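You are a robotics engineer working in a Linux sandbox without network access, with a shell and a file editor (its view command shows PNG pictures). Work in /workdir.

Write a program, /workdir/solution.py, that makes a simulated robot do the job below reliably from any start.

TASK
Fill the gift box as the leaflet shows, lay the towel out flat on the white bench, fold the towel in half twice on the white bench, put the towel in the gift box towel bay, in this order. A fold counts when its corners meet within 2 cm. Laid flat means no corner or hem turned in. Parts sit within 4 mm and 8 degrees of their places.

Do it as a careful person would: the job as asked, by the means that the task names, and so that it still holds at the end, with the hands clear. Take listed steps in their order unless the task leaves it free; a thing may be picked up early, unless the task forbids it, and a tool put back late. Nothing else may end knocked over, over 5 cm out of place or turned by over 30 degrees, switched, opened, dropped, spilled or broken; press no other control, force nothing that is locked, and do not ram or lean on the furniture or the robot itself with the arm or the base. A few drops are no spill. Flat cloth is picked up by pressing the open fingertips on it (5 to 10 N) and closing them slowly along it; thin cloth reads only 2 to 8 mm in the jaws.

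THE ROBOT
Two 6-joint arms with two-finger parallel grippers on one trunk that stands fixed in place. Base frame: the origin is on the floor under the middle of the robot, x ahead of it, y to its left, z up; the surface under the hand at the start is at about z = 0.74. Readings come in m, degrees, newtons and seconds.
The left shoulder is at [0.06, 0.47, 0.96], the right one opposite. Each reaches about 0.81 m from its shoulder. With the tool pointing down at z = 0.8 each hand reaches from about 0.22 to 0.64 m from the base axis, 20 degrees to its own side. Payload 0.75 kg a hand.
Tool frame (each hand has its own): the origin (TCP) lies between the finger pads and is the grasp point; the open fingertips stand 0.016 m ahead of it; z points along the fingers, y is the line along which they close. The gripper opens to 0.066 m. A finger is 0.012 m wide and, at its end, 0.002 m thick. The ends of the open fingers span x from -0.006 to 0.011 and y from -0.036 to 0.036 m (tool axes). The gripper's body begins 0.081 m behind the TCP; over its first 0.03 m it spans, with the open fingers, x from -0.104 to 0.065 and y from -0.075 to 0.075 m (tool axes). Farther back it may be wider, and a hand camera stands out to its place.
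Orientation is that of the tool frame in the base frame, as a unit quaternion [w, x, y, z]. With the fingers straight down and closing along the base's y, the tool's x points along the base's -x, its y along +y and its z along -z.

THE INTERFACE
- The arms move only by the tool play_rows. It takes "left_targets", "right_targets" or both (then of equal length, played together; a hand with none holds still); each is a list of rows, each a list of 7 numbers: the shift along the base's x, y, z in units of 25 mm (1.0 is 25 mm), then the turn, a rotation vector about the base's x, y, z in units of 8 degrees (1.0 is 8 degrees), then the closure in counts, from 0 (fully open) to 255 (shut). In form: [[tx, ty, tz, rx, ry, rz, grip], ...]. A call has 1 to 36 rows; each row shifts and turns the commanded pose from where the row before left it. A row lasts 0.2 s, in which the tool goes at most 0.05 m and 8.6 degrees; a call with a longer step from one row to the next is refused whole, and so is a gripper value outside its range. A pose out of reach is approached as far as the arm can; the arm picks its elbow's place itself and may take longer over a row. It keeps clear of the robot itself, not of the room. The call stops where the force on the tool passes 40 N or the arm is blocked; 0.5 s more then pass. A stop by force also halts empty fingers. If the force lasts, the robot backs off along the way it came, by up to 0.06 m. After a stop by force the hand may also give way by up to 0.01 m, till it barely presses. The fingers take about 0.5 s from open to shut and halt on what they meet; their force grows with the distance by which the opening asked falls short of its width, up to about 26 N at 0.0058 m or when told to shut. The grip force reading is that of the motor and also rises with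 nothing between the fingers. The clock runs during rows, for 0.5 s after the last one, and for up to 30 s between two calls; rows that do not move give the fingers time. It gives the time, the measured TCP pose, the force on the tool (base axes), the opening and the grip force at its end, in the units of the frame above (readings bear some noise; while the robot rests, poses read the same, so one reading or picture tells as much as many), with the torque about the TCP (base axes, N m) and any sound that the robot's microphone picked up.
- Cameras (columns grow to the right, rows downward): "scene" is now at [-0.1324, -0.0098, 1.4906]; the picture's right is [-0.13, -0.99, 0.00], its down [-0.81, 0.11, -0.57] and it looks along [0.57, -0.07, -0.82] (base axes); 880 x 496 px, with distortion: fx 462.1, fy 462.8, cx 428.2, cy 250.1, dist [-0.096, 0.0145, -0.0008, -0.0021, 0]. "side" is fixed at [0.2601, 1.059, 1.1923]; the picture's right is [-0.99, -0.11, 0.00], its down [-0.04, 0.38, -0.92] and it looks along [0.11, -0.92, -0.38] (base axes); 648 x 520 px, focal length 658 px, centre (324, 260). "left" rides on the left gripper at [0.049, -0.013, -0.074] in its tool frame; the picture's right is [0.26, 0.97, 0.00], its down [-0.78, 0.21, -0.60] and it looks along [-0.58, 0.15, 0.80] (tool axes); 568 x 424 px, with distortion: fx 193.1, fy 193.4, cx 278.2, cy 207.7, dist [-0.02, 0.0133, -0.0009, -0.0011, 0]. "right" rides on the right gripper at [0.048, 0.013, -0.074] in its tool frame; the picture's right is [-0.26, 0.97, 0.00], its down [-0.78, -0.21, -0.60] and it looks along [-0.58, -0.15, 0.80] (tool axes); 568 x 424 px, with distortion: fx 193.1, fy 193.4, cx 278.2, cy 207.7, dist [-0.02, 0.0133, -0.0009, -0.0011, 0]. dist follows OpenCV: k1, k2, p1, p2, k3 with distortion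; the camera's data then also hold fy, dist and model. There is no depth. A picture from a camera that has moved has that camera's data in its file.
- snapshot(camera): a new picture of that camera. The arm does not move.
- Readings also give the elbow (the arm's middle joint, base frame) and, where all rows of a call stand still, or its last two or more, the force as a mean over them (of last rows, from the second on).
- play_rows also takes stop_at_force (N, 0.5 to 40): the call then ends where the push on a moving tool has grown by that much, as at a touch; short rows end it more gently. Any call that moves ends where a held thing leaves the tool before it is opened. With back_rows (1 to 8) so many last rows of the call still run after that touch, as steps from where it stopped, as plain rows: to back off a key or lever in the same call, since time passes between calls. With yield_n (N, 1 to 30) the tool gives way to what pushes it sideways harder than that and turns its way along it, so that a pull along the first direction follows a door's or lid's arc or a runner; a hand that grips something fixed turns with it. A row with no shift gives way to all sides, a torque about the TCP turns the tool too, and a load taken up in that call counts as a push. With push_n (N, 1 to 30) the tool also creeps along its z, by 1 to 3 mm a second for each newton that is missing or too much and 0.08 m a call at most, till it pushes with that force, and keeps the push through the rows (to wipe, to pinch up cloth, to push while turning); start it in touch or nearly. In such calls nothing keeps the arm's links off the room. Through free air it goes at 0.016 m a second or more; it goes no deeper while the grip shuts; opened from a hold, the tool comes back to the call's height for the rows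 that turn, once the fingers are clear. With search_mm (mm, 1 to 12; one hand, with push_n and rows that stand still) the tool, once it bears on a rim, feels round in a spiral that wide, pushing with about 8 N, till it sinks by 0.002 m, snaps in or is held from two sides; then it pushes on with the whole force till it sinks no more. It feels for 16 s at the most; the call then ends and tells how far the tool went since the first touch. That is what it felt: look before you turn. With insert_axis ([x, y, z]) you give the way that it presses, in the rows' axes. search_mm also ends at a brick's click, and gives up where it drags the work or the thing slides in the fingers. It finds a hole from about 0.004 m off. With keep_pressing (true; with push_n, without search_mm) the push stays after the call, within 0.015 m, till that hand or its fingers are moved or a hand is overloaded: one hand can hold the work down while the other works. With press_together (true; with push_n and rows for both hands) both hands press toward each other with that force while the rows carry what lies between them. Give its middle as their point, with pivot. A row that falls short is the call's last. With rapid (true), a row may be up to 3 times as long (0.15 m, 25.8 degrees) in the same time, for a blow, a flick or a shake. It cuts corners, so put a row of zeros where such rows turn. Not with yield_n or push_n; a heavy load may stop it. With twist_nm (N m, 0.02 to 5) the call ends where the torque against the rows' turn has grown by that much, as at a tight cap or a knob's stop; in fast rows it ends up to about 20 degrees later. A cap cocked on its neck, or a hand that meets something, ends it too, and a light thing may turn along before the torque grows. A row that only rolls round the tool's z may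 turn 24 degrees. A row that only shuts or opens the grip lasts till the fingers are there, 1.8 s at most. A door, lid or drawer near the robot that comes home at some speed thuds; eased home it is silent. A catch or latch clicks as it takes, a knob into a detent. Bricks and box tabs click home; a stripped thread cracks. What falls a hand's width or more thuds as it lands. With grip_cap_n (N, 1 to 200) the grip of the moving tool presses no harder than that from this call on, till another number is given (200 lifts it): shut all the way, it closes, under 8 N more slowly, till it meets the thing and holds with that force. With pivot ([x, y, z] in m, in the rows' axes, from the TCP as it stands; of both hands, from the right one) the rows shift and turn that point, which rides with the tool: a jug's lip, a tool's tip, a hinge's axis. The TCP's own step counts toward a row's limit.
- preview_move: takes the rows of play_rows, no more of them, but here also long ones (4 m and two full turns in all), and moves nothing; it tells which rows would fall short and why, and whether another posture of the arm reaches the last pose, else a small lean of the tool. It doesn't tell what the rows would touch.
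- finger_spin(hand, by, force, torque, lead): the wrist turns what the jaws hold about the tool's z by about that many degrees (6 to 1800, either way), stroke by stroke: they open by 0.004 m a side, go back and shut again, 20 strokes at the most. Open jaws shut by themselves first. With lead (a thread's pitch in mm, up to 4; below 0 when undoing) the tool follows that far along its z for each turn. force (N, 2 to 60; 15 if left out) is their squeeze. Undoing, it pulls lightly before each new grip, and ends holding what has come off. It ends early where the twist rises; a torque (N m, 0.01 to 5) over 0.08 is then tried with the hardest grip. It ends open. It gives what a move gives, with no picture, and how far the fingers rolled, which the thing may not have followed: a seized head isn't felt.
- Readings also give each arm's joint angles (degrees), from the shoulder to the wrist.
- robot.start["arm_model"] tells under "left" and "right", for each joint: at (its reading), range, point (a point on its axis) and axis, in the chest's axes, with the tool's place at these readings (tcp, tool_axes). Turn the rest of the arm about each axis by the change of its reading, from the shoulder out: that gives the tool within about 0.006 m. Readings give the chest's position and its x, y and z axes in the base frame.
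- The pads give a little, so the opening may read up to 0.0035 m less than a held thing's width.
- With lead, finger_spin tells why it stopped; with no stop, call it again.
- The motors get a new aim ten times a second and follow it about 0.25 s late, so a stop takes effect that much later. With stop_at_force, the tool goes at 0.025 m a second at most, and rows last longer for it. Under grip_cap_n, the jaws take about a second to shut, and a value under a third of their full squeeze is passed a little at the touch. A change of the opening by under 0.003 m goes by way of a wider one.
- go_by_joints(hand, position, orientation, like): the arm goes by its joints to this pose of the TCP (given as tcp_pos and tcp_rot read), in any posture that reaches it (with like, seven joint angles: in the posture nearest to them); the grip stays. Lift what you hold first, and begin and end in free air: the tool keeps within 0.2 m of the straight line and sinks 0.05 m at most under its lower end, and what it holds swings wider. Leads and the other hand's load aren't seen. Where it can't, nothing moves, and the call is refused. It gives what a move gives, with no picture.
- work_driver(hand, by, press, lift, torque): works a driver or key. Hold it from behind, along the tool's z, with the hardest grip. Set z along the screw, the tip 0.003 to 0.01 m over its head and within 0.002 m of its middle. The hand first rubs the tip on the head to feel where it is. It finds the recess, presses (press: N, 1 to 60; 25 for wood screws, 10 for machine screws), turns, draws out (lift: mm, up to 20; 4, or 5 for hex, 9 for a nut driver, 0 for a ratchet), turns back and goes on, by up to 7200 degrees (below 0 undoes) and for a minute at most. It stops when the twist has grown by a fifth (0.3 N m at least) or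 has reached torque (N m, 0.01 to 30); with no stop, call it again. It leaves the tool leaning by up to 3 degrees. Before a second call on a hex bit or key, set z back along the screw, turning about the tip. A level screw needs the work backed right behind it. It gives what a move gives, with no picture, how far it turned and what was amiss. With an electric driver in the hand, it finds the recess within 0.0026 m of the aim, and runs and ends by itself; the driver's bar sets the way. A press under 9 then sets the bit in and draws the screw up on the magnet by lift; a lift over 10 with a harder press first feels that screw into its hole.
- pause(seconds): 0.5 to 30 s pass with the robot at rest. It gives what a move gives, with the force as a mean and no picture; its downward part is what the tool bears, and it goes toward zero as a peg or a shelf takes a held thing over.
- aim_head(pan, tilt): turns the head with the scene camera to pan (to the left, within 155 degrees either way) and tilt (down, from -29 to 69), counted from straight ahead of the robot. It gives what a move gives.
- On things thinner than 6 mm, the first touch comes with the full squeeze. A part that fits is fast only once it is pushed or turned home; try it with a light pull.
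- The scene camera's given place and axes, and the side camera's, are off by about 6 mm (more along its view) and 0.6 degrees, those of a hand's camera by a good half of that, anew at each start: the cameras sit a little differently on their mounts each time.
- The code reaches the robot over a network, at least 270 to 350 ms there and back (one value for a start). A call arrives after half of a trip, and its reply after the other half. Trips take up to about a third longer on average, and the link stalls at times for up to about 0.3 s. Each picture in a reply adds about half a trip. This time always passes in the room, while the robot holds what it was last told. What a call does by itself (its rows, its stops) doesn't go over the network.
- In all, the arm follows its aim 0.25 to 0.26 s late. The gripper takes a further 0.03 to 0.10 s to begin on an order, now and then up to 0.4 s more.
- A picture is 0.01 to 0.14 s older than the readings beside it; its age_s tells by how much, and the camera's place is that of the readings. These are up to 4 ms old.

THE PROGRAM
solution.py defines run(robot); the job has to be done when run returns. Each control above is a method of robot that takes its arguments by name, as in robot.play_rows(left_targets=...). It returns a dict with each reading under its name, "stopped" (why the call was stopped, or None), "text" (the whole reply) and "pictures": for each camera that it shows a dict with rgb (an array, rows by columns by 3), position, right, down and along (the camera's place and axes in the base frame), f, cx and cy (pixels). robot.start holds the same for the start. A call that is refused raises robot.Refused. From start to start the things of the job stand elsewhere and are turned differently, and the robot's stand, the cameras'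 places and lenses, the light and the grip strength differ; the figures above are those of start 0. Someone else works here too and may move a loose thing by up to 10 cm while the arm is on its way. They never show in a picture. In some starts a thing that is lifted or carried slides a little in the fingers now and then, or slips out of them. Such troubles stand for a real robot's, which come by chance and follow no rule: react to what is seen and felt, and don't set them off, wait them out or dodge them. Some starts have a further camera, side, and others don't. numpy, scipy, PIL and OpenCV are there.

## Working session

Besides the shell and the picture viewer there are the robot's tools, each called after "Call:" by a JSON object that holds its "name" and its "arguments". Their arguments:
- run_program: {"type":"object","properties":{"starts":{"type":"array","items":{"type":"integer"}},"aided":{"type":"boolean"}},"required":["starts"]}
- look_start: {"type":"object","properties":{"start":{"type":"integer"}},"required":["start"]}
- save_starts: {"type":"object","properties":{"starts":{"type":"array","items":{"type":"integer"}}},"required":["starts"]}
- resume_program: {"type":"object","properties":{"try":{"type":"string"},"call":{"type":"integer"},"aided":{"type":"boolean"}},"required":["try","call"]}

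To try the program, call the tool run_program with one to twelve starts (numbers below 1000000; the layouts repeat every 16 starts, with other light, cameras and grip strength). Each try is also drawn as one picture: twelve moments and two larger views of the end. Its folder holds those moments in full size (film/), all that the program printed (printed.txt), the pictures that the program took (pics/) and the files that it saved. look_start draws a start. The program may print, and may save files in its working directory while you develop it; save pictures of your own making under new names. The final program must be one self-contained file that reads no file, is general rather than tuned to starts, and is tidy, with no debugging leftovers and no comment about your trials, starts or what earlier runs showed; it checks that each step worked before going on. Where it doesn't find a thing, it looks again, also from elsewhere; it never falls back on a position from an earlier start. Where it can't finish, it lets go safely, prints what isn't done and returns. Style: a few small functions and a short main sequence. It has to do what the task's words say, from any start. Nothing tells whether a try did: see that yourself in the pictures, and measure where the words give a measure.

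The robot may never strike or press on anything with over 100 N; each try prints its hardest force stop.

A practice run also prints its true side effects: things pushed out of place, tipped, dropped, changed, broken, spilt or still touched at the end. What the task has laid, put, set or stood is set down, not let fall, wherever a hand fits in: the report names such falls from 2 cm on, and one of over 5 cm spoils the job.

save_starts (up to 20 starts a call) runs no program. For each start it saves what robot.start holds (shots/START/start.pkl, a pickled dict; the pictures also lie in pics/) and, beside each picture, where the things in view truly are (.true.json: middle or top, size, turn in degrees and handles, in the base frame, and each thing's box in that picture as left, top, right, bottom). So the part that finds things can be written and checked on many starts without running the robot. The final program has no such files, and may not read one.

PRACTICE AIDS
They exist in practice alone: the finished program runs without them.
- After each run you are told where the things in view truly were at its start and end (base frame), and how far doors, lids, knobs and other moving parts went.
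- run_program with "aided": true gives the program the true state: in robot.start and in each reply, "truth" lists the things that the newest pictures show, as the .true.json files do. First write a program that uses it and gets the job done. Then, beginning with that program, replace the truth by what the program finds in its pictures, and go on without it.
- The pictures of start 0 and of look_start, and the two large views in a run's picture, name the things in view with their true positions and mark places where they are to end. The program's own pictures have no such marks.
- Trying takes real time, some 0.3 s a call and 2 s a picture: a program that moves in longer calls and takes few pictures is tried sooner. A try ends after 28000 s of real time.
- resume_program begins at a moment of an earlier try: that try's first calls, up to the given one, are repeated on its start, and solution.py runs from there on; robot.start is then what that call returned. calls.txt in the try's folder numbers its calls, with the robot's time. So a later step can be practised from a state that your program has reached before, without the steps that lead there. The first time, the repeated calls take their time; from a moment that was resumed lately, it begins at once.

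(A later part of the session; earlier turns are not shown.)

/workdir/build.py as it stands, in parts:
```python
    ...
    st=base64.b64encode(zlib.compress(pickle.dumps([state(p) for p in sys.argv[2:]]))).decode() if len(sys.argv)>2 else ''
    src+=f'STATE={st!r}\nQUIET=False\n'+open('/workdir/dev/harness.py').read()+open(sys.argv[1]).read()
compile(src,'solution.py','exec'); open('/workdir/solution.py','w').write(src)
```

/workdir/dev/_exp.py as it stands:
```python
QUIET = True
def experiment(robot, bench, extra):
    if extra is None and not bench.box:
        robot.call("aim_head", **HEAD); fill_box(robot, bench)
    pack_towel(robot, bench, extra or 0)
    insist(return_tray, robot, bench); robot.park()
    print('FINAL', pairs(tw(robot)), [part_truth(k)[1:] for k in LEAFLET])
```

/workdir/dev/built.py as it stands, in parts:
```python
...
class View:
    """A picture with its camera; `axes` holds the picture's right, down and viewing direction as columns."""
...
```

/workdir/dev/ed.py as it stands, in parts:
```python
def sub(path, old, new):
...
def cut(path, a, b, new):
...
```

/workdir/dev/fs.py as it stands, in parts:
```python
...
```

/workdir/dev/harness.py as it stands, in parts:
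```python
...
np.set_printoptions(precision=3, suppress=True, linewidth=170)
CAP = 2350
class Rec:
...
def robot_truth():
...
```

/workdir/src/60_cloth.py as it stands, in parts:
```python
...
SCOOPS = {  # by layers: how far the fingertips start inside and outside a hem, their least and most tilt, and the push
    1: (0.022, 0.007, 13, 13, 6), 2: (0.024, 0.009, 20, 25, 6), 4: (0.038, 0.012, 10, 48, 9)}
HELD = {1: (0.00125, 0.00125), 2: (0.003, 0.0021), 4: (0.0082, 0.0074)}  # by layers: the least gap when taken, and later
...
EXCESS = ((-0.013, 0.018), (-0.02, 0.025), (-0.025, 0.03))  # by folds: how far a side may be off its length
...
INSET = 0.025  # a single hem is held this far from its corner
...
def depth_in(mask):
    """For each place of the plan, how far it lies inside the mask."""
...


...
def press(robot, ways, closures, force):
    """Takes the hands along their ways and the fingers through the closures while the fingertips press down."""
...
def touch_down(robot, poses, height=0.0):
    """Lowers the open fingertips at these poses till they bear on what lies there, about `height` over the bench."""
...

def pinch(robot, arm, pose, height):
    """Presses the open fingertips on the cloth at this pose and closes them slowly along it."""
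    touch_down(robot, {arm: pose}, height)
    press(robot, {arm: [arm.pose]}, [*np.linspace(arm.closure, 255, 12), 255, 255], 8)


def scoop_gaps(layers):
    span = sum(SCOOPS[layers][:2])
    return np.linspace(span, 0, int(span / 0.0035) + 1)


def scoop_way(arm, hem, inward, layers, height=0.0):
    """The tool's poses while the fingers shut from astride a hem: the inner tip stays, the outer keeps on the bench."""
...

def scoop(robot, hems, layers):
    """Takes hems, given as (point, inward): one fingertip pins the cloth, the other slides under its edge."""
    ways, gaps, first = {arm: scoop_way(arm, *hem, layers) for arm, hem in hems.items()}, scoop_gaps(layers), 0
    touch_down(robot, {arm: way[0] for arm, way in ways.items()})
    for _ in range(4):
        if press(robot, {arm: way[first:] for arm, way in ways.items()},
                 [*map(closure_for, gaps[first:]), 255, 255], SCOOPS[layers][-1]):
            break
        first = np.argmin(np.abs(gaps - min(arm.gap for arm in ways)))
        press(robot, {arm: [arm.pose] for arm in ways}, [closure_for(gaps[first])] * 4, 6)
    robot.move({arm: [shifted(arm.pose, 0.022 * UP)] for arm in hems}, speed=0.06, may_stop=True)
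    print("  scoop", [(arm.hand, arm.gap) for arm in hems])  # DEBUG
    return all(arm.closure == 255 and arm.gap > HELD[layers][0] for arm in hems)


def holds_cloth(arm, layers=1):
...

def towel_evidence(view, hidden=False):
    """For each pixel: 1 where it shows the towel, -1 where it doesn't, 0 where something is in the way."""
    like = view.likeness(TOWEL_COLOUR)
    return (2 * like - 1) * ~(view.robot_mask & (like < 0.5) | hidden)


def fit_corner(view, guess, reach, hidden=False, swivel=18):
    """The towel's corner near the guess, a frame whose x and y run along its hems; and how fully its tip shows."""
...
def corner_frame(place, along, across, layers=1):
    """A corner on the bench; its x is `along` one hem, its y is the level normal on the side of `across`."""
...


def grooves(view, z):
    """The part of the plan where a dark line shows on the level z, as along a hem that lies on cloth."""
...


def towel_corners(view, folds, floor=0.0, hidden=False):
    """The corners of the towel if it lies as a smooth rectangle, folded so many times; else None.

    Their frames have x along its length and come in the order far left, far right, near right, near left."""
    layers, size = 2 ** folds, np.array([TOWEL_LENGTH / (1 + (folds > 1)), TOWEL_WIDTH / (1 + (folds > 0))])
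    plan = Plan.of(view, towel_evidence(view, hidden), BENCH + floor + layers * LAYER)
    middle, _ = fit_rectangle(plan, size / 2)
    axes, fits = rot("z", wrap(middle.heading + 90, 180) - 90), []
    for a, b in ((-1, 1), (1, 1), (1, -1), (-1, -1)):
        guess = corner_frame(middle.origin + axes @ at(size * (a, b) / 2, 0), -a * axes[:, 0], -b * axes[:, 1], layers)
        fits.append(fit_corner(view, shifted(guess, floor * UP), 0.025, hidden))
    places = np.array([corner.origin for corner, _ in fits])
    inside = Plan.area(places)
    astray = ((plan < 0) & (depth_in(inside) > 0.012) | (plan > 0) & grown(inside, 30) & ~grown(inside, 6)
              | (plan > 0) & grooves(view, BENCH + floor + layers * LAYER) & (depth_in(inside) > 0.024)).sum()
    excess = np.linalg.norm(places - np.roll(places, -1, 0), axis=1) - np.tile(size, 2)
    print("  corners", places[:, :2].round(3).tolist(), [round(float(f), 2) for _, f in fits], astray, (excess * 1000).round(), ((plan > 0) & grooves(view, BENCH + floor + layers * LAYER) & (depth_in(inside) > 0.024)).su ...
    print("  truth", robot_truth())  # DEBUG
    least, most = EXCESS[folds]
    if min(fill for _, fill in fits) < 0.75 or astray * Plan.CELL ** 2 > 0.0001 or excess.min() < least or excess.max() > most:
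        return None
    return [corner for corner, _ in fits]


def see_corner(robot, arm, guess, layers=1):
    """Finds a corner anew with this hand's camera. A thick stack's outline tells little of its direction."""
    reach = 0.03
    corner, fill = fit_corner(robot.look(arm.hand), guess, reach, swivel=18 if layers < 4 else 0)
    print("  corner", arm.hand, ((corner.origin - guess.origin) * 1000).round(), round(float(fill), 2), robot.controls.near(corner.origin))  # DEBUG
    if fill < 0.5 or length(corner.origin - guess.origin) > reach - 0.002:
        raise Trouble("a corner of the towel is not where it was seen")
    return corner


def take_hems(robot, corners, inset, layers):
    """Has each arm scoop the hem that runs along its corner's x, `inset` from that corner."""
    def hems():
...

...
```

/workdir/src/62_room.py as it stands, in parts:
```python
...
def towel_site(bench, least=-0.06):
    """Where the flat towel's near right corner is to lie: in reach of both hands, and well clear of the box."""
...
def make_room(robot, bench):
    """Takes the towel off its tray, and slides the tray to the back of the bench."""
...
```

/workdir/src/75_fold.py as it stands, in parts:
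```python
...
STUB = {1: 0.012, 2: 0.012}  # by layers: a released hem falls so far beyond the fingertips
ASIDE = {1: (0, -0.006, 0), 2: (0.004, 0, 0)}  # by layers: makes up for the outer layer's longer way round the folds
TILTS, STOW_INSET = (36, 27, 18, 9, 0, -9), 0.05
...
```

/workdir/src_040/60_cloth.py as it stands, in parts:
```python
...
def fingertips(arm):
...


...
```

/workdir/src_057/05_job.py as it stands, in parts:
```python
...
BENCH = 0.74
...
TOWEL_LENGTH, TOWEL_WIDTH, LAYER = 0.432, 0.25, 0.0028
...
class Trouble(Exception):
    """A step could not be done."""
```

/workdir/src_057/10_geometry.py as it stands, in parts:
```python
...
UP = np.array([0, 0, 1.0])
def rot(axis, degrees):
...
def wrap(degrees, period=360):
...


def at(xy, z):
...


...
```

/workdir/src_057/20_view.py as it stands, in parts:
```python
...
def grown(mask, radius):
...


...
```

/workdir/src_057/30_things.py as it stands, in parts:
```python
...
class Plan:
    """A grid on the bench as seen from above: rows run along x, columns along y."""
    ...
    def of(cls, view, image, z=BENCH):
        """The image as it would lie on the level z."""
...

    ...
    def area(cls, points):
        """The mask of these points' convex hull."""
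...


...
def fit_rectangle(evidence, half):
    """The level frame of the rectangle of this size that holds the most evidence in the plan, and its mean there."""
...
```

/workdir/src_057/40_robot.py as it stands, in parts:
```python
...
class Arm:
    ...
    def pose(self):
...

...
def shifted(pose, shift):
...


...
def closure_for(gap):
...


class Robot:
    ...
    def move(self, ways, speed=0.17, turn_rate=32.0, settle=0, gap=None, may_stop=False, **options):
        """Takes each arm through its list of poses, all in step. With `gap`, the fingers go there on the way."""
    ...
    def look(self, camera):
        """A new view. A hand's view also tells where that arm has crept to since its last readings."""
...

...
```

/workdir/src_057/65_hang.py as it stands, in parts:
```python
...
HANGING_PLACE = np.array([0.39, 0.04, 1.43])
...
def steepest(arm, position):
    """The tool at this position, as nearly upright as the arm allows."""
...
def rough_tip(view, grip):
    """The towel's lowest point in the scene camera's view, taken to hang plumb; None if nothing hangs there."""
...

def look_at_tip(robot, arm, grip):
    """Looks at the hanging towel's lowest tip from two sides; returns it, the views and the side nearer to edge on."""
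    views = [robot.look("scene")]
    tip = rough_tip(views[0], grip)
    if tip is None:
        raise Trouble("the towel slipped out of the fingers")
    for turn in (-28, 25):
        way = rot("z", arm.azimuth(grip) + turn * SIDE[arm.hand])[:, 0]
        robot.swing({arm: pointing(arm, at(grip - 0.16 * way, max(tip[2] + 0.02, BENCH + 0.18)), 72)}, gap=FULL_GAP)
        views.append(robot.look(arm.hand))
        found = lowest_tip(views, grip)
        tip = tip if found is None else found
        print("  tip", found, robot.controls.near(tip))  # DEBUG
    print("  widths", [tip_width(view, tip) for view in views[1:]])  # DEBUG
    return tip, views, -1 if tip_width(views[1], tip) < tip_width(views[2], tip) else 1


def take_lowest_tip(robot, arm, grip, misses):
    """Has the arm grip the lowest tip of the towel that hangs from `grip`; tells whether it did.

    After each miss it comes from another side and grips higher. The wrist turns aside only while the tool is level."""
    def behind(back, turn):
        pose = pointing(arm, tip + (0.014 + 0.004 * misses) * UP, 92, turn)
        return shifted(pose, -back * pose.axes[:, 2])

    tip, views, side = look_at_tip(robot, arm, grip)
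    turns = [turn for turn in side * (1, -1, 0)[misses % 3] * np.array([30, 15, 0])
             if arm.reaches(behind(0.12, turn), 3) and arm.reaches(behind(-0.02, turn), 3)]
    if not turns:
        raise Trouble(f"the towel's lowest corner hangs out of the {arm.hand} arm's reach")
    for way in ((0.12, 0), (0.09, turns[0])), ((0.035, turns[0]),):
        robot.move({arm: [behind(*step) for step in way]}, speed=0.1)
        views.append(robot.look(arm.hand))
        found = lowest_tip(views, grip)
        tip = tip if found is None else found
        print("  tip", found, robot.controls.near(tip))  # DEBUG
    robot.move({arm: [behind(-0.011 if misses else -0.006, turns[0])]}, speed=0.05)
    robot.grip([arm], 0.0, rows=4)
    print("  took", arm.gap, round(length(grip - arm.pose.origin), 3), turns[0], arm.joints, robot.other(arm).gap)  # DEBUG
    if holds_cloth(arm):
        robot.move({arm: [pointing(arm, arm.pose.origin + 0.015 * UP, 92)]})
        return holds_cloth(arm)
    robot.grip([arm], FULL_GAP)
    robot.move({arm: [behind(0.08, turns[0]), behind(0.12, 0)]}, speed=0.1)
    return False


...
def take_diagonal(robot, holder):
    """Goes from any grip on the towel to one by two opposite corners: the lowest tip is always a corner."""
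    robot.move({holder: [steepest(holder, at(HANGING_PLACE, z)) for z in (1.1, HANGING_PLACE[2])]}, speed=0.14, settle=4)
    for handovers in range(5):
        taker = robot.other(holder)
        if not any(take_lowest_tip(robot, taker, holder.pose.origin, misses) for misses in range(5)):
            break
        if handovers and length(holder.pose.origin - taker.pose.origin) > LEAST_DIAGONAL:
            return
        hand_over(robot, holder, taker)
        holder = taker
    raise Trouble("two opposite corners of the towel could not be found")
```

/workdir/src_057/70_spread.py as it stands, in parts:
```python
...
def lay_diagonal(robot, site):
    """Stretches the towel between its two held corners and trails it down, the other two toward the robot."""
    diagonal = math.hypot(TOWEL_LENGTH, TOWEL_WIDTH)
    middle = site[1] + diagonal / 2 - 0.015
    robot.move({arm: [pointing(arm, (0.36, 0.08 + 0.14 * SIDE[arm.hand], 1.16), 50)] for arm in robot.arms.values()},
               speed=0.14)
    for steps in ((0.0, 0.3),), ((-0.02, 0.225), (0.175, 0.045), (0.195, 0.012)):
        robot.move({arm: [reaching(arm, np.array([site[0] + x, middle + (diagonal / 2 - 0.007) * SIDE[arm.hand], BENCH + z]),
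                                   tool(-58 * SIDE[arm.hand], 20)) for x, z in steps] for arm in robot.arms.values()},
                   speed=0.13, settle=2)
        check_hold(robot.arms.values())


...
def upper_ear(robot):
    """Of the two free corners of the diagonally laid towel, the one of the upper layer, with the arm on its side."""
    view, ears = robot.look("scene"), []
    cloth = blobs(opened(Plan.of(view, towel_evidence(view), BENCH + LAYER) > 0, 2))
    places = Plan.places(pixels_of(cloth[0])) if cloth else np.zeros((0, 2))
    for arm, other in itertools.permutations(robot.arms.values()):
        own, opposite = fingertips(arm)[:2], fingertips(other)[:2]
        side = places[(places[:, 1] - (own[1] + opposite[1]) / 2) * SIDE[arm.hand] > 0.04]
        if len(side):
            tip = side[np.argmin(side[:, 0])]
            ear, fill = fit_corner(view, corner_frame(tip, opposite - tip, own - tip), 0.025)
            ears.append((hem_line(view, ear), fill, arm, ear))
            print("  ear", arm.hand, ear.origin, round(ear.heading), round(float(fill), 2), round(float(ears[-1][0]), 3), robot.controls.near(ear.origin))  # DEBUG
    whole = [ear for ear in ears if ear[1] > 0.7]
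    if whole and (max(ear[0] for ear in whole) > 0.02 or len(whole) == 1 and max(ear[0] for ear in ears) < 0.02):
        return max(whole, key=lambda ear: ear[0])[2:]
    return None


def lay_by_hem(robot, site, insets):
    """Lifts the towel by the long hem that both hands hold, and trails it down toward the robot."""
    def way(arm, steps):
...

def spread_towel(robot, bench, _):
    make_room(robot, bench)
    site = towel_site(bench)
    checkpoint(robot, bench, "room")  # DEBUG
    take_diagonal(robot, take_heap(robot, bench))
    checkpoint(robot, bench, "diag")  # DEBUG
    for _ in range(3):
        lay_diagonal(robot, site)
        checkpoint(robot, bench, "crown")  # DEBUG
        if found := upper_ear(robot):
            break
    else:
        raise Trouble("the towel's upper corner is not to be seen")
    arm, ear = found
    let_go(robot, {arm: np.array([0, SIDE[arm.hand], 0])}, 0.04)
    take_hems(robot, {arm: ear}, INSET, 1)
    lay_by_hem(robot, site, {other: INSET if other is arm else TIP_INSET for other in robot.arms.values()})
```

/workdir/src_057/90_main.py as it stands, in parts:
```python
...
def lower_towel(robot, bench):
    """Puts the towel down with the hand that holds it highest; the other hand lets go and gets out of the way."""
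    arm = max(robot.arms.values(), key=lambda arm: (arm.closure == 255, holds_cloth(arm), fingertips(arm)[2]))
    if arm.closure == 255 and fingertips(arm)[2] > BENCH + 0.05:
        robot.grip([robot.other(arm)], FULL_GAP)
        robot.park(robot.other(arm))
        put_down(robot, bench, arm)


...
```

```bash
cd /workdir && PYTHONPATH=dev python3 - <<'E'
from ed import *
p='src/60_cloth.py'
cut(p,'def pinch(','def scoop_gaps','''def shut_pressing(robot, ways, gaps, force):
    """Takes the pressing fingers through these gaps, a pose for each; after a stop they press anew and go on."""
    first = 0
    for _ in range(4):
        if press(robot, {arm: way[first:] for arm, way in ways.items()}, [*map(closure_for, gaps[first:]), 255, 255], force):
            return
        first = np.argmin(np.abs(gaps - min(arm.gap for arm in ways)))
        press(robot, {arm: [arm.pose] for arm in ways}, [closure_for(gaps[first])] * 4, 6)


def pinch(robot, arm, pose, height):
    """Presses the open fingertips on the cloth at this pose and closes them slowly along it."""
    touch_down(robot, {arm: pose}, height)
    shut_pressing(robot, {arm: [arm.pose] * 12}, np.linspace(arm.gap, 0, 12), 8)


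''')
cut(p,'def scoop(','def towel_evidence','''def scoop(robot, hems, layers):
    """Takes hems, given as (point, inward): one fingertip pins the cloth, the other slides under its edge."""
    ways = {arm: scoop_way(arm, *hem, layers) for arm, hem in hems.items()}
    touch_down(robot, {arm: way[0] for arm, way in ways.items()})
    shut_pressing(robot, ways, scoop_gaps(layers), SCOOPS[layers][-1])
    robot.move({arm: [shifted(arm.pose, 0.022 * UP)] for arm in hems}, speed=0.06, may_stop=True)
    print("  scoop", [(arm.hand, arm.gap) for arm in hems])  # DEBUG
    return all(arm.closure == 255 and arm.gap > HELD[layers][0] for arm in hems)


def holds_cloth(arm, layers=1):
    return arm.closure == 255 and arm.gap > HELD[layers][1]


''')
cut(p,'def towel_corners(','def see_corner','''def fit_towel(view, folds, floor=0.0, hidden=False):
    """The corners of the towel, taken to be folded so many times; how fully each shows, by how much each side is
    too long, and the area that is not smooth cloth within them or is cloth outside of them.

    The corners' frames have x along its length and come in the order far left, far right, near right, near left."""
    layers, size = 2 ** folds, np.array([TOWEL_LENGTH / (1 + (folds > 1)), TOWEL_WIDTH / (1 + (folds > 0))])
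    plan = Plan.of(view, towel_evidence(view, hidden), BENCH + floor + layers * LAYER)
    middle, _ = fit_rectangle(plan, size / 2)
    axes, fits = rot("z", wrap(middle.heading + 90, 180) - 90), []
    for a, b in ((-1, 1), (1, 1), (1, -1), (-1, -1)):
        guess = corner_frame(middle.origin + axes @ at(size * (a, b) / 2, 0), -a * axes[:, 0], -b * axes[:, 1], layers)
        fits.append(fit_corner(view, shifted(guess, floor * UP), 0.025, hidden))
    corners, fills = zip(*fits)
    places = np.array([corner.origin for corner in corners])
    inside = Plan.area(places)
    astray = ((plan < 0) & (depth_in(inside) > 0.012) | (plan > 0) & grown(inside, 30) & ~grown(inside, 6)
              | (plan > 0) & grooves(view, BENCH + floor + layers * LAYER) & (depth_in(inside) > 0.024)).sum()
    excess = np.linalg.norm(places - np.roll(places, -1, 0), axis=1) - np.tile(size, 2)
    print("  corners", places[:, :2].round(3).tolist(), [round(float(f), 2) for f in fills], astray, (excess * 1000).round())  # DEBUG
    print("  truth", robot_truth())  # DEBUG
    return corners, fills, excess, astray * Plan.CELL ** 2


def towel_corners(view, folds, floor=0.0, hidden=False):
    """The corners of the towel if it lies as a smooth rectangle, folded so many times; else None."""
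    (corners, fills, excess, astray), (least, most) = fit_towel(view, folds, floor, hidden), EXCESS[folds]
    return corners if min(fills) > 0.75 and astray <= 0.0001 and least <= excess.min() and excess.max() <= most else None


''')
p='src/65_hang.py'
cut(p,'def look_at_tip(','    for turn in (-28, 25):','''def look_at_tip(robot, arm, holder):
    """Looks at the hanging towel's lowest tip from two sides; returns it, the views and the side nearer to edge on.

    A high tip is first lowered, as a level tool up there would have its wrist straight."""
    for _ in range(2):
        views, grip = [robot.look("scene")], holder.pose.origin
        tip = rough_tip(views[0], grip)
        if tip is None:
            raise Trouble("the towel slipped out of the fingers")
        if tip[2] < 1.11 or grip[2] < HANGING_PLACE[2] - 0.04:
            break
        robot.move({holder: [steepest(holder, at(HANGING_PLACE, max(grip[2] + 1.06 - tip[2], 1.2)))]}, speed=0.1, settle=4)
''')
sub(p,'def take_lowest_tip(robot, arm, grip, misses):','def take_lowest_tip(robot, arm, holder, misses):')
sub(p,'''towel that hangs from `grip`; tells whether it did.''','''towel that the holder hangs up; tells whether it did.''')
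sub(p,'''    tip, views, side = look_at_tip(robot, arm, grip)
''','''    tip, views, side = look_at_tip(robot, arm, holder)
    grip = holder.pose.origin
''')
sub(p,'take_lowest_tip(robot, taker, holder.pose.origin, misses)','take_lowest_tip(robot, taker, holder, misses)')
p='src/70_spread.py'
sub(p,'((0.0, 0.3),), ((-0.02, 0.225), (0.175, 0.045), (0.195, 0.012))','((-0.055, 0.29),), ((0.175, 0.045), (0.195, 0.012))')
sub(p,'if ear[1] > 0.7]','if ear[1] > 0.85]')
sub(p,'''def spread_towel(robot, bench, _):
    make_room(robot, bench)
    site = towel_site(bench)
''','''def near_hem(robot, view):
    """The near corners, by arm, of a towel that lies nearly open with its near hem straight; else None."""
    corners, fills, excess, astray = fit_towel(view, 0)
    if min(fills[2:]) > 0.9 and abs(excess[2]) < 0.012 and excess.min() > -0.06 and astray < 0.004:
        return {robot.right: corners[2], robot.left: corners[3]}
    return None


def spread_towel(robot, bench, _):
    """Lays the towel out flat: anew by its near hem if little is amiss, else by way of its diagonal."""
    make_room(robot, bench)
    site = towel_site(bench)
    bench.laid_by = None if bench.laid_by else near_hem(robot, bench.view)
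    if bench.laid_by:
        take_hems(robot, bench.laid_by, INSET, 1)
        return lay_by_hem(robot, site, dict.fromkeys(bench.laid_by, INSET))
''')
sub(p,'''    bench.laid_by = None if bench.laid_by else near_hem(robot, bench.view)
    if bench.laid_by:
        take_hems(robot, bench.laid_by, INSET, 1)
        return lay_by_hem(robot, site, dict.fromkeys(bench.laid_by, INSET))
''','''    hem = not bench.laid_anew and near_hem(robot, bench.view)
    bench.laid_anew = bool(hem)
    if hem:
        take_hems(robot, hem, INSET, 1)
        return lay_by_hem(robot, site, dict.fromkeys(hem, INSET))
''')
p='src/90_main.py'
sub(p,'(arm.closure == 255, holds_cloth(arm), fingertips(arm)[2])','(holds_cloth(arm), arm.closure == 255, fingertips(arm)[2])')
sub('src/75_fold.py','(0, -0.006, 0)','(0, -0.005, 0)')
sub('dev/harness.py','CAP = 2350','CAP = 3000')
E
grep -n "class Bench" -A16 src/45_bench.py
```

```text
10:class Bench:
11-    """Where things were last seen."""
12-
13-    def __init__(self):
14-        self.view = self.box = self.tray = self.tray_home = self.front = self.hold = None
15-        self.area = self.towel = np.zeros(Plan.SHAPE, bool)
16-        self.parts, self.packed, self.tried, self.lost = {}, set(), set(), np.array([0.4, 0.0])
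17-
18-    def pocket(self, kind):
19-        return Frame(self.box.place(at(kind.pocket, BOX_FLOOR)), self.box.axes)
20-
21-    def standing(self):
22-        return {**self.parts, **{kind: self.pocket(kind) for kind in self.packed}}
23-
24-    def tray_area(self):
25-        return Plan.area(block_hull(self.tray, TRAY_HALF, 0)) if self.tray else np.zeros(Plan.SHAPE, bool)
26-
```

```bash
cd /workdir && PYTHONPATH=dev python3 - <<'E'
from ed import *
sub('src/45_bench.py','''np.array([0.4, 0.0])
''','''np.array([0.4, 0.0])
        self.laid_anew = False
''')
E
cat dev/util.py | head -40; cat dev/lib.py | head -20; cat dev/mk.sh
```

```text
import cv2, numpy as np, json, glob, pickle
def load(f):
    f=f[:-4] if f.endswith('.png') else f
    p=json.load(open(f+'.json'))
    for k in ('position','right','down','along','dist'):
        if k in p: p[k]=np.array(p[k],float)
    p['rgb']=cv2.imread(f+'.png')[:,:,::-1].copy()
    return p
def truth(i):
    T={}
    for f in glob.glob(f'/workdir/shots/{i}/pics/*.true.json'):
        for t in json.load(open(f))['things']: T[t['name']]=t
    return T
def proj(p,X):
    X=np.asarray(X,float); R=np.array([p['right'],p['down'],p['along']])
    c=(X-p['position'])@R.T
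    x,y=c[...,0]/c[...,2],c[...,1]/c[...,2]
    k1,k2,p1,p2,k3=p.get('dist',[0]*5)
    r2=x*x+y*y; s=1+k1*r2+k2*r2*r2+k3*r2**3
    xd=x*s+2*p1*x*y+p2*(r2+2*x*x); yd=y*s+p1*(r2+2*y*y)+2*p2*x*y
    return np.stack([p['f']*xd+p['cx'],p.get('fy',p['f'])*yd+p['cy']],-1)
def warp(p,o,u,v,w,h):
    jj,ii=np.meshgrid(np.arange(w),np.arange(h))
    X=np.array(o)+jj[...,None]*np.array(u)+ii[...,None]*np.array(v)
    m=proj(p,X).astype(np.float32)
    return cv2.remap(p['rgb'],m[...,0],m[...,1],cv2.INTER_CUBIC)
def save(name,rgb): cv2.imwrite('/workdir/v/'+name+'.png',np.ascontiguousarray(rgb[:,:,::-1]))
def grid(ims,n):
    h=max(i.shape[0] for i in ims); w=max(i.shape[1] for i in ims)
    ims=[np.pad(i,((0,h-i.shape[0]),(0,w-i.shape[1]),(0,0))) for i in ims]
    while len(ims)%n: ims.append(np.zeros_like(ims[0]))
    return np.vstack([np.hstack(ims[i:i+n]) for i in range(0,len(ims),n)])
import glob, sys, types, json, pickle
sys.path.insert(0,'/workdir/dev')
import util
from util import load, truth, save, grid
_src=''.join(open(f).read() for f in sorted(glob.glob('/workdir/src/*.py')))
open('/workdir/dev/built.py','w').write(_src)
from built import *
np.set_printoptions(precision=3,suppress=True,linewidth=170)
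NAMES={'blue':'shampoo bottle','green':'body wash bottle','pink':'lotion bottle','yellow':'bath oil bottle','purple':'bath salt jar','white':'hand cream jar','orange':'candle tin'}
def scene_pic(i): return load(sorted(glob.glob(f'/workdir/runs/003_start{i}/pics/*scene.png'))[1])
K={k.name:k for k in LEAFLET}
def views(run):
    out={}
    for d in pickle.load(open(f'/workdir/runs/{run}/views.pkl','rb')):
        v=View.__new__(View); v.rgb=cv2.imread(f"/workdir/runs/{run}/v{d['n']:04d}_{d['camera']}.png")[:,:,::-1].copy()
        v.eye,v.axes,v.lens,v.dist,v.given,v.joints,v.camera=d['eye'],d['axes'],d['lens'],d['dist'],d['given'],d['joints'],d['camera']
        v.truth=d['truth']; v.pose={h:Frame(p[0],p[1]) for h,p in d['pose'].items()}; v.gap={h:p[2] for h,p in d['pose'].items()}
        out[d['n']]=v
    return out
def zoom(view,centre,half,scale,marks=()):
#!/bin/bash
# mk.sh exp [ck ...]
cd /workdir; e=$1; shift; cp dev/$e.py dev/_exp.py; python3 build.py dev/_exp.py "$@"
```

```bash
cd /workdir/dev && cat > t35.py <<'E'
from lib import *
import built, io, contextlib, types
built.robot_truth=lambda: ''
R=types.SimpleNamespace(left='l',right='r')
for run,ns in (('061_start23',(330,425)),('061_start19',(450,508,421)),('061_start16',(356,410)),('061_start20',(398,479,506)),('061_start22',(343,449)),('061_start21',(394,463,483,498))):
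    V=views(run)
    for n in ns:
        b=io.StringIO()
        with contextlib.redirect_stdout(b): h=near_hem(R,V[n])
        print(run,n,bool(h),b.getvalue().split('\n')[0][-60:])
v=V[394]; v2=View.__new__(View); v2.__dict__.update({k:x for k,x in v.__dict__.items() if k in('eye','axes','lens','dist','given','joints','camera')}); v2.rgb=np.full_like(v.rgb,150); print(near_hem(R,v2))
E
python3 t35.py 2>&1 | tail -22; cd ..; dev/mk.sh e_all
```

```text
061_start23 330 False 0.058, -0.606]] [0.0, 0.0, 0.0, 0.0] 0 [ -9. -23.   0.  -0.]
061_start23 425 True [0.293, 0.377]] [1.0, 1.0, 1.0, 1.0] 2 [ 11. -26.  -2.   6.]
061_start19 450 False .138, 1.025]] [0.0, 0.0, 0.0, 0.0] 131 [-25.  -0.  -0.  -0.]
061_start19 508 False 0.291, 0.35]] [1.0, 0.98, 0.88, 1.0] 0 [  3. -45. -31.   8.]
061_start19 421 False .138, 1.025]] [0.0, 0.0, 0.0, 0.0] 115 [-24.  -0.  -0.  -5.]
061_start16 356 False 275, 0.338]] [1.0, 0.0, 0.0, 0.0] 3232 [-17. -39. -36. -16.]
061_start16 410 False 274, 0.337]] [1.0, 0.0, 0.0, 0.0] 3122 [-15. -38. -34. -18.]
061_start20 398 False , [-0.004, -0.153]] [0.0, 0.0, 0.0, 0.0] 0 [-0. -0. -0. -0.]
061_start20 479 True 42], [0.314, 0.39]] [1.0, 1.0, 1.0, 1.0] 0 [ 8. 10. -0.  2.]
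061_start20 506 False .187, 0.34]] [1.0, 1.0, 0.0, 0.0] 3082 [ 12.  -7. -23.   8.]
061_start22 343 False .064, -0.612]] [0.0, 0.0, 0.0, 0.0] 36 [  1. -11.   0.  -0.]
061_start22 449 False 269, 0.342]] [1.0, 0.0, 0.0, 0.0] 3150 [-14. -38. -38. -11.]
061_start21 394 False 0.052, -0.599]] [0.0, 0.0, 0.0, 0.0] 0 [  8. -23.  -0.  -0.]
061_start21 463 True 6], [0.305, 0.381]] [1.0, 1.0, 1.0, 1.0] 0 [ 8.  7.  7. -2.]
061_start21 483 False 196, 0.344]] [1.0, 1.0, 0.0, 0.0] 5560 [ 14.   3. -46.  12.]
061_start21 498 False 016, 0.046]] [0.0, 1.0, 1.0, 0.0] 3424 [  2. -29.   2. -23.]
  corners [[0.341, 0.846], [0.032, 0.548], [-0.121, 0.716], [0.19, 1.016]] [0.0, 0.0, 0.0, 0.0] 1339 [ -2. -23.  -0. -23.]
  truth 
None
```

Call:
{"name": "run_program", "arguments": {"starts": [24,25,27,29,30,31], "aided": true}}

```text
start 24: the program ran to its end; ended at 1012 s after 497 calls; force stops 0; side effects: gift tray was pushed out of place; gift towel is still touched; picture: runs/062_start24/film.png
truly, at the start (base frame, m): gift box middle [0.471, -0.405, 0.758], turned -18.0 degrees; shampoo bottle middle [0.504, 0.006, 0.781], turned 71.0 degrees; body wash bottle middle [0.489, -0.159, 0.781], turned -155.0 degrees; lotion bottle middle [0.58, -0.132, 0.781], turned 100.0 degrees; bath oil bottle middle [0.404, -0.119, 0.781], turned 5.0 degrees; bath salt jar middle [0.319, 0.187, 0.766], turned 63.0 degrees; hand cream jar middle [0.305, -0.06, 0.763], turned 127.0 degrees; candle tin middle [0.416, -0.052, 0.761], turned -54.0 degrees; towel middle [0.458, 0.329, 0.772], its own corners [[0.348, 0.345, 0.766], [0.446, 0.388, 0.747], [0.598, 0.289, 0.743], [0.462, 0.405, 0.752]], 23% lying open; white bench top [0.59, -0.03, 0.74], turned -90.0 degrees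; gift box towel bay top [0.405, -0.384, 0.744], turned -18.0 degrees; towel tray middle [0.495, 0.398, 0.751], turned -68.0 degrees
truly, at the end (base frame, m): gift box middle [0.47, -0.406, 0.758], turned -17.0 degrees; shampoo bottle middle [0.623, -0.354, 0.785], turned 34.0 degrees; body wash bottle middle [0.605, -0.413, 0.785], turned -173.0 degrees; lotion bottle middle [0.587, -0.474, 0.785], turned 83.0 degrees; bath oil bottle middle [0.569, -0.532, 0.785], turned -23.0 degrees; bath salt jar middle [0.554, -0.342, 0.77], turned 6.0 degrees; hand cream jar middle [0.531, -0.425, 0.767], turned 69.0 degrees; candle tin middle [0.505, -0.506, 0.765], turned -111.0 degrees; towel middle [0.439, 0.173, 0.75], its own corners [[0.345, 0.037, 0.743], [0.45, -0.084, 0.743], [0.288, 0.32, 0.744], [0.463, 0.431, 0.766]], 60% lying open; white bench top [0.59, -0.03, 0.74], turned -90.0 degrees; gift box towel bay top [0.403, -0.386, 0.744], turned -17.0 degrees; towel tray middle [0.776, 0.457, 0.751], turned -89.0 degrees; leaflet middle [0.813, -0.185, 0.873], turned -94.0 degrees

start 25: the program ran to its end; ended at 1175 s after 549 calls; force stops 0; side effects: gift tray was pushed out of place; picture: runs/062_start25/film.png
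truly, at the start (base frame, m): gift box middle [0.467, -0.27, 0.758], turned -119.0 degrees; shampoo bottle middle [0.295, 0.027, 0.781], turned -104.0 degrees; body wash bottle middle [0.3, 0.241, 0.781], turned 76.0 degrees; lotion bottle middle [0.556, 0.029, 0.781], turned -103.0 degrees; bath oil bottle middle [0.413, 0.022, 0.781], turned -29.0 degrees; bath salt jar middle [0.295, 0.111, 0.766], turned 17.0 degrees; hand cream jar middle [0.558, 0.133, 0.763], turned -76.0 degrees; candle tin middle [0.576, 0.259, 0.761], turned -45.0 degrees; towel middle [0.456, 0.431, 0.771], its own corners [[0.358, 0.442, 0.747], [0.448, 0.488, 0.747], [0.594, 0.372, 0.743], [0.477, 0.492, 0.761]], 23% lying open; white bench top [0.59, 0.07, 0.74], turned -90.0 degrees; gift box towel bay top [0.501, -0.209, 0.744], turned -119.0 degrees; towel tray middle [0.423, 0.477, 0.751], turned -71.0 degrees
truly, at the end (base frame, m): gift box middle [0.467, -0.271, 0.758], turned -119.0 degrees; shampoo bottle middle [0.485, -0.431, 0.785], turned -171.0 degrees; body wash bottle middle [0.431, -0.4, 0.785], turned 7.0 degrees; lotion bottle middle [0.378, -0.37, 0.785], turned -166.0 degrees; bath oil bottle middle [0.322, -0.339, 0.785], turned -67.0 degrees; bath salt jar middle [0.51, -0.366, 0.77], turned -21.0 degrees; hand cream jar middle [0.435, -0.326, 0.767], turned 140.0 degrees; candle tin middle [0.361, -0.285, 0.765], turned -114.0 degrees; towel middle [0.374, 0.154, 0.746], its own corners [[0.428, 0.373, 0.743], [0.432, 0.363, 0.757], [0.425, -0.065, 0.764], [0.433, -0.059, 0.748]], 52% lying open; white bench top [0.59, 0.07, 0.74], turned -90.0 degrees; gift box towel bay top [0.5, -0.209, 0.744], turned -119.0 degrees; grey lead middle [0.384, -0.755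, 0.743]; grey plug middle [0.522, -0.709, 0.746], turned -90.0 degrees; towel tray middle [0.788, 0.447, 0.751], turned -92.0 degrees; grey plug middle [0.522, -0.801, 0.746], turned -90.0 degrees; green plug middle [0.525, -0.863, 0.746], turned -90.0 degrees

start 27: the program ran to its end; ended at 1047 s after 514 calls; force stops 0; side effects: gift tray was pushed out of place; gift towel is still touched; picture: runs/062_start27/film.png
truly, at the start (base frame, m): gift box middle [0.468, -0.52, 0.758], turned 176.0 degrees; shampoo bottle middle [0.486, 0.108, 0.781], turned -59.0 degrees; body wash bottle middle [0.562, -0.175, 0.781], turned 9.0 degrees; lotion bottle middle [0.299, -0.174, 0.781], turned -179.0 degrees; bath oil bottle middle [0.278, 0.043, 0.781], turned 151.0 degrees; bath salt jar middle [0.377, -0.109, 0.766], turned -11.0 degrees; hand cream jar middle [0.32, -0.039, 0.763], turned -8.0 degrees; candle tin middle [0.488, -0.166, 0.761], turned -176.0 degrees; towel middle [0.407, 0.231, 0.772], its own corners [[0.308, 0.241, 0.747], [0.399, 0.288, 0.747], [0.549, 0.172, 0.753], [0.428, 0.287, 0.763]], 23% lying open; white bench top [0.54, -0.13, 0.74], turned -90.0 degrees; gift box towel bay top [0.538, -0.525, 0.744], turned 176.0 degrees; leaflet middle [0.77, -0.282, 0.873], turned -91.0 degrees; towel tray middle [0.411, 0.288, 0.751], turned -85.0 degrees
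truly, at the end (base frame, m): gift box middle [0.469, -0.521, 0.758], turned 176.0 degrees; shampoo bottle middle [0.333, -0.605, 0.785], turned -113.0 degrees; body wash bottle middle [0.338, -0.543, 0.785], turned -65.0 degrees; lotion bottle middle [0.343, -0.482, 0.785], turned 177.0 degrees; bath oil bottle middle [0.346, -0.42, 0.785], turned 87.0 degrees; bath salt jar middle [0.4, -0.6, 0.77], turned -85.0 degrees; hand cream jar middle [0.408, -0.518, 0.767], turned -72.0 degrees; candle tin middle [0.413, -0.432, 0.765], turned 170.0 degrees; towel middle [0.535, -0.526, 0.758], its own corners [[0.576, -0.619, 0.784], [0.575, -0.631, 0.766], [0.581, -0.629, 0.754], [0.567, -0.645, 0.752]], 24% lying open; white bench top [0.54, -0.13, 0.74], turned -90.0 degrees; gift box towel bay top [0.539, -0.526, 0.744], turned 176.0 degrees; leaflet middle [0.77, -0.282, 0.873], turned -91.0 degrees; grey plug middle [0.472, -0.909, 0.746], turned -90.0 degrees

start 29: the program ran to its end; ended at 1160 s after 582 calls; force stops 0; side effects: gift tray was pushed out of place; gift towel is still touched; picture: runs/062_start29/film.png
truly, at the start (base frame, m): gift box middle [0.491, -0.386, 0.758], turned -161.0 degrees; shampoo bottle middle [0.375, -0.043, 0.781], turned -165.0 degrees; body wash bottle middle [0.398, 0.143, 0.781], turned 106.0 degrees; lotion bottle middle [0.285, 0.003, 0.781], turned 41.0 degrees; bath oil bottle middle [0.493, 0.068, 0.781], turned 70.0 degrees; bath salt jar middle [0.5, -0.019, 0.766], turned -146.0 degrees; hand cream jar middle [0.399, -0.107, 0.763], turned -63.0 degrees; candle tin middle [0.298, 0.095, 0.761], turned 108.0 degrees; towel middle [0.457, 0.33, 0.77], its own corners [[0.359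, 0.34, 0.747], [0.448, 0.388, 0.747], [0.595, 0.273, 0.747], [0.471, 0.392, 0.766]], 23% lying open; white bench top [0.59, -0.03, 0.74], turned -90.0 degrees; gift box towel bay top [0.557, -0.363, 0.744], turned -161.0 degrees; towel tray middle [0.482, 0.356, 0.751], turned -86.0 degrees
truly, at the end (base frame, m): gift box middle [0.491, -0.385, 0.758], turned -161.0 degrees; shampoo bottle middle [0.4, -0.516, 0.785], turned 134.0 degrees; body wash bottle middle [0.38, -0.457, 0.785], turned 27.0 degrees; lotion bottle middle [0.357, -0.397, 0.785], turned -39.0 degrees; bath oil bottle middle [0.339, -0.338, 0.785], turned 30.0 degrees; bath salt jar middle [0.46, -0.486, 0.77], turned 164.0 degrees; hand cream jar middle [0.431, -0.405, 0.767], turned -121.0 degrees; candle tin middle [0.406, -0.324, 0.765], turned 70.0 degrees; towel middle [0.406, 0.068, 0.752], its own corners [[0.457, -0.031, 0.743], [0.459, -0.034, 0.75], [0.465, -0.036, 0.759], [0.457, -0.032, 0.773]], 26% lying open; white bench top [0.59, -0.03, 0.74], turned -90.0 degrees; gift box towel bay top [0.558, -0.363, 0.744], turned -161.0 degrees; grey lead middle [0.384, -0.855, 0.743]; leaflet middle [0.815, -0.193, 0.873], turned -87.0 degrees; grey plug middle [0.522, -0.809, 0.746], turned -90.0 degrees

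start 30: the program ran to its end; ended at 1168 s after 549 calls; force stops 0; side effects: gift tray was pushed out of place; gift towel is still touched; picture: runs/062_start30/film.png
truly, at the start (base frame, m): gift box middle [0.531, -0.286, 0.758], turned -18.0 degrees; shampoo bottle middle [0.46, 0.252, 0.781], turned 139.0 degrees; body wash bottle middle [0.512, 0.173, 0.781], turned 85.0 degrees; lotion bottle middle [0.522, 0.225, 0.781], turned -102.0 degrees; bath oil bottle middle [0.34, -0.057, 0.781], turned -89.0 degrees; bath salt jar middle [0.448, -0.004, 0.766], turned 85.0 degrees; hand cream jar middle [0.661, 0.121, 0.763], turned -97.0 degrees; candle tin middle [0.575, 0.044, 0.761], turned -2.0 degrees; towel middle [0.509, 0.432, 0.772], its own corners [[0.408, 0.442, 0.747], [0.498, 0.489, 0.747], [0.637, 0.375, 0.754], [0.53, 0.492, 0.761]], 22% lying open; white bench top [0.64, 0.07, 0.74], turned -90.0 degrees; gift box towel bay top [0.465, -0.264, 0.744], turned -18.0 degrees; towel tray middle [0.502, 0.478, 0.751], turned -96.0 degrees
truly, at the end (base frame, m): gift box middle [0.531, -0.287, 0.758], turned -18.0 degrees; shampoo bottle middle [0.684, -0.238, 0.785], turned 71.0 degrees; body wash bottle middle [0.664, -0.298, 0.785], turned 47.0 degrees; lotion bottle middle [0.644, -0.357, 0.785], turned 180.0 degrees; bath oil bottle middle [0.627, -0.416, 0.785], turned -127.0 degrees; bath salt jar middle [0.614, -0.225, 0.77], turned 57.0 degrees; hand cream jar middle [0.589, -0.307, 0.767], turned -165.0 degrees; candle tin middle [0.563, -0.386, 0.765], turned -129.0 degrees; towel middle [0.436, 0.082, 0.764], its own corners [[0.46, 0.02, 0.77], [0.467, 0.046, 0.811], [0.482, 0.079, 0.742], [0.483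, 0.076, 0.745]], 18% lying open; white bench top [0.64, 0.07, 0.74], turned -90.0 degrees; gift box towel bay top [0.464, -0.266, 0.744], turned -18.0 degrees; grey lead middle [0.434, -0.755, 0.743]; grey plug middle [0.573, -0.709, 0.746], turned -90.0 degrees; grey plug middle [0.573, -0.801, 0.746], turned -90.0 degrees

start 31: the program ran to its end; ended at 1102 s after 540 calls; force stops 2, the hardest at 40 N; side effects: gift tray was pushed out of place; gift towel is still touched; picture: runs/062_start31/film.png
truly, at the start (base frame, m): gift box middle [0.534, -0.25, 0.758], turned -174.0 degrees; shampoo bottle middle [0.442, -0.035, 0.781], turned -96.0 degrees; body wash bottle middle [0.367, 0.15, 0.781], turned 53.0 degrees; lotion bottle middle [0.384, 0.313, 0.781], turned 81.0 degrees; bath oil bottle middle [0.65, 0.134, 0.781], turned -140.0 degrees; bath salt jar middle [0.515, 0.25, 0.766], turned -63.0 degrees; hand cream jar middle [0.571, -0.049, 0.763], turned 137.0 degrees; candle tin middle [0.536, 0.033, 0.761], turned -44.0 degrees; towel middle [0.508, 0.431, 0.774], its own corners [[0.396, 0.506, 0.747], [0.499, 0.485, 0.748], [0.646, 0.379, 0.75], [0.53, 0.494, 0.754]], 23% lying open; white bench top [0.64, 0.07, 0.74], turned -90.0 degrees; gift box towel bay top [0.604, -0.243, 0.744], turned -174.0 degrees; towel tray middle [0.566, 0.486, 0.751], turned -75.0 degrees
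truly, at the end (base frame, m): gift box middle [0.534, -0.249, 0.758], turned -174.0 degrees; shampoo bottle middle [0.415, -0.355, 0.785], turned -100.0 degrees; body wash bottle middle [0.409, -0.294, 0.785], turned -22.0 degrees; lotion bottle middle [0.401, -0.233, 0.785], turned 7.0 degrees; bath oil bottle middle [0.393, -0.171, 0.785], turned 176.0 degrees; bath salt jar middle [0.482, -0.34, 0.77], turned -119.0 degrees; hand cream jar middle [0.471, -0.256, 0.767], turned 112.0 degrees; candle tin middle [0.462, -0.173, 0.765], turned 52.0 degrees; towel middle [0.421, 0.036, 0.76], its own corners [[0.433, 0.108, 0.786], [0.433, 0.118, 0.756], [0.491, 0.11, 0.743], [0.51, 0.046, 0.754]], 19% lying open; white bench top [0.64, 0.07, 0.74], turned -90.0 degrees; gift box towel bay top [0.603, -0.242, 0.744], turned -174.0 degrees; grey lead middle [0.434, -0.755, 0.743]; leaflet middle [0.851, -0.016, 0.873], turned -85.0 degrees; grey plug middle [0.573, -0.709, 0.746], turned -90.0 degrees
```

```bash
cd /workdir; cat > dev/ov.sh <<'E'
#!/bin/bash
# ov.sh prefix : one-line-per-start overview
for d in /workdir/runs/$1*; do echo "=== $(basename $d)"; grep "^STEP\|^[a-zA-Z][a-zA-Z ]*: \|^end\|Error\|checkpoint p7\|checkpoint done\|misses\|stopped:\|STUCK\|^Not done" $d/printed.txt | cut -c1-95 | sed 's/== checkpoint //; s/\[array.*//; s/ call [0-9]* t=[0-9.]*//; s/STUCK.*/STUCK/; s/STEP //; s/_towel//; s/stopped in row//' | tr '\n' '|' | sed 's/  */ /g' ; echo; done
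E
chmod +x dev/ov.sh; dev/ov.sh 062; python3 dev/fs.py 062 | cut -c1-150
```

```text
=== 062_start24
p7 real=764|done0_264 real=771|spread|spread towel: the towel slipped out of the fingers|done0_301 real=1185|spread|done1_387 real=2184|fold_lengthwise| misses [-2, -7] | misses [2, -7] |done2_414 real=2414|fold_across| misses [8] | misses [4] |done3_433 real=2524|stow|stow towel: the towel slipped out of the fingers|done3_456 real=2668|spread| if _tm.time() - s.t0 > CAP: raise TimeoutError('cap')|TimeoutError: cap|end t=1011.8 real=3002|
=== 062_start25
pack part: the hand cream jar is not in the fingers|While freeing the hands: the hand cream jar is not in the fingers|p7 real=991|done0_324 real=999|spread|done1_401 real=1726|fold_lengthwise| misses [-3, 4] |done2_421 real=1909|fold_across| misses [4] |done3_436 real=2049|stow|stow towel: the towel slipped out of the fingers|done3_451 real=2248|spread|done1_521 real=2819|fold_lengthwise| misses [-2, 10] | misses [-2, -6] |done2_548 real=2996|fold_across| if _tm.time() - s.t0 > CAP: raise TimeoutError('cap')|TimeoutError: cap|end t=1174.6 real=3001|
=== 062_start27
p7 real=736|done0_254 real=742|spread| STUCK|done1_333 real=1521|fold_lengthwise| misses [3, -2] |done2_354 real=1660|fold_across| misses [11] | misses [12] | misses [6] |done3_377 real=1933|stow|stow towel: the towel slipped out of the fingers|done3_400 real=2158|spread| STUCK|done1_455 real=2615|fold_lengthwise| misses [-2, -4] |done2_475 real=2705|fold_across| misses [5] |done3_490 real=2796|stow|done4_507 real=2939|spread| if _tm.time() - s.t0 > CAP: raise TimeoutError('cap')|TimeoutError: cap|end t=1046.9 real=3002|
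=== 062_start29
pack part: the hand cream jar is not where it was seen| STUCK|pack part: it found no way there; nothing moved|Refused: it found no way there; nothing moved| STUCK|While freeing the hands: it found no way there; nothing moved|p7 real=1021|done0_353 real=1028|spread|done1_430 real=1856|fold_lengthwise| misses [-2, 1] |done2_451 real=2012|fold_across| misses [6] | misses [5] |done3_470 real=2206|stow|stow towel: the towel slipped out of the fingers|done3_484 real=2364|spread| STUCK|done1_542 real=2767|fold_lengthwise| misses [-2, -5] | misses [0, -4] |done2_569 real=2897|fold_across| misses [4] | if _tm.time() - s.t0 > CAP: raise TimeoutError('cap')|TimeoutError: cap|end t=1159.8 real=3004|
=== 062_start30
p7 real=1069|done0_355 real=1077|spread| [call 384 stopped: 6 (left hand): the held thing left the tool; the commanded|spread towel: the move was stopped ( 6 (left hand): the held thing left the tool;|done0_390 real=1496|spread| STUCK|done1_448 real=2095|spread|done1_502 real=2589|fold_lengthwise| misses [-1, 2] |done2_522 real=2700|fold_across| misses [7] | misses [13] | misses [21] | misses [29] |fold across: the towel's hems do not come to meet| if _tm.time() - s.t0 > CAP: raise TimeoutError('cap')|TimeoutError: cap|end t=1168.3 real=3007|
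=== 062_start31
pack part: the bath salt jar is not where it was seen|p7 real=868|done0_295 real=875|spread|done1_370 real=1649|fold_lengthwise| misses [0, -1] |done2_390 real=1762|fold_across| misses [7] | misses [4] |done3_409 real=1957|stow|stow towel: a corner of the towel is not where it was seen|done3_422 real=2043|stow|done4_439 real=2242|spread| STUCK| STUCK| [call 535 stopped: 24 (right hand): the force on the tool passed its limit at|spread towel: the move was stopped ( 24 (right hand): the force on the tool passe| [call 536 stopped: 2 (right hand): the force on the tool passed its limit at | if _tm.time() - s.t0 > CAP: raise TimeoutError('cap')|TimeoutError: cap|end t=1101.5 real=3003|
062_start24 fold1 top-bottom right [  4. -10.   7.] left [ 5. -4. 10.]
062_start24 fold2 [[5.0, -9.0, 6.0], [15.0, -14.0, 10.0], [6.0, -2.0, 22.0]] 21
062_start24 fold2 [[-43.0, 35.0, 47.0], [-43.0, 39.0, 56.0], [-71.0, 68.0, 58.0]] 98
062_start25 fold1 top-bottom right [ -9. -13.   2.] left [  7. -10.  12.]
062_start25 fold2 [[-9.0, -12.0, 4.0], [-1.0, -19.0, 9.0], [-10.0, -6.0, 24.0]] 19
062_start25 fold2 [[-4.0, 13.0, 12.0], [-5.0, 9.0, 24.0], [-22.0, 22.0, 44.0]] 31
062_start25 fold1 top-bottom right [-8. -6. 16.] left [  4. -10.  14.]
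062_start27 fold1 top-bottom right [ 5. -8.  7.] left [ 3. -4. 13.]
062_start27 fold2 [[5.0, -7.0, 5.0], [1.0, -25.0, 8.0], [-4.0, -6.0, 21.0]] 25
062_start27 fold2 [[-19.0, 35.0, 2.0], [-32.0, 46.0, 6.0], [-34.0, 40.0, 27.0]] 56
062_start27 fold1 top-bottom right [ -1. -10.   6.] left [ 6. -9. 14.]
062_start27 fold2 [[-2.0, -10.0, 5.0], [-5.0, -14.0, 11.0], [-13.0, -2.0, 22.0]] 15
062_start27 bay   [[23.0, 22.0, 16.0], [22.0, 15.0, 30.0], [19.0, 25.0, 40.0]] 32
062_start29 fold1 top-bottom right [-2. -4. 10.] left [ 9. -6.  6.]
062_start29 fold2 [[-3.0, -4.0, 5.0], [4.0, -10.0, 11.0], [-5.0, 4.0, 17.0]] 17
062_start29 fold2 [[-41.0, 49.0, 19.0], [-109.0, 80.0, 56.0], [-88.0, 76.0, 59.0]] 135
062_start29 fold1 top-bottom right [ 2. -3.  7.] left [  2. -10.   7.]
062_start30 fold1 top-bottom right [ 0.  0. 17.] left [1. 0. 6.]
062_start31 fold1 top-bottom right [ 4. -7. 13.] left [ 4. -7.  7.]
062_start31 fold2 [[4.0, -8.0, 6.0], [2.0, -14.0, 12.0], [-2.0, -2.0, 20.0]] 14
062_start31 fold2 [[7.0, -6.0, 6.0], [8.0, -13.0, 12.0], [4.0, -3.0, 19.0]] 15
062_start31 bay   [[-136.0, 124.0, 0.0], [14.0, 6.0, 3.0], [12.0, 9.0, 12.0]] 191
```

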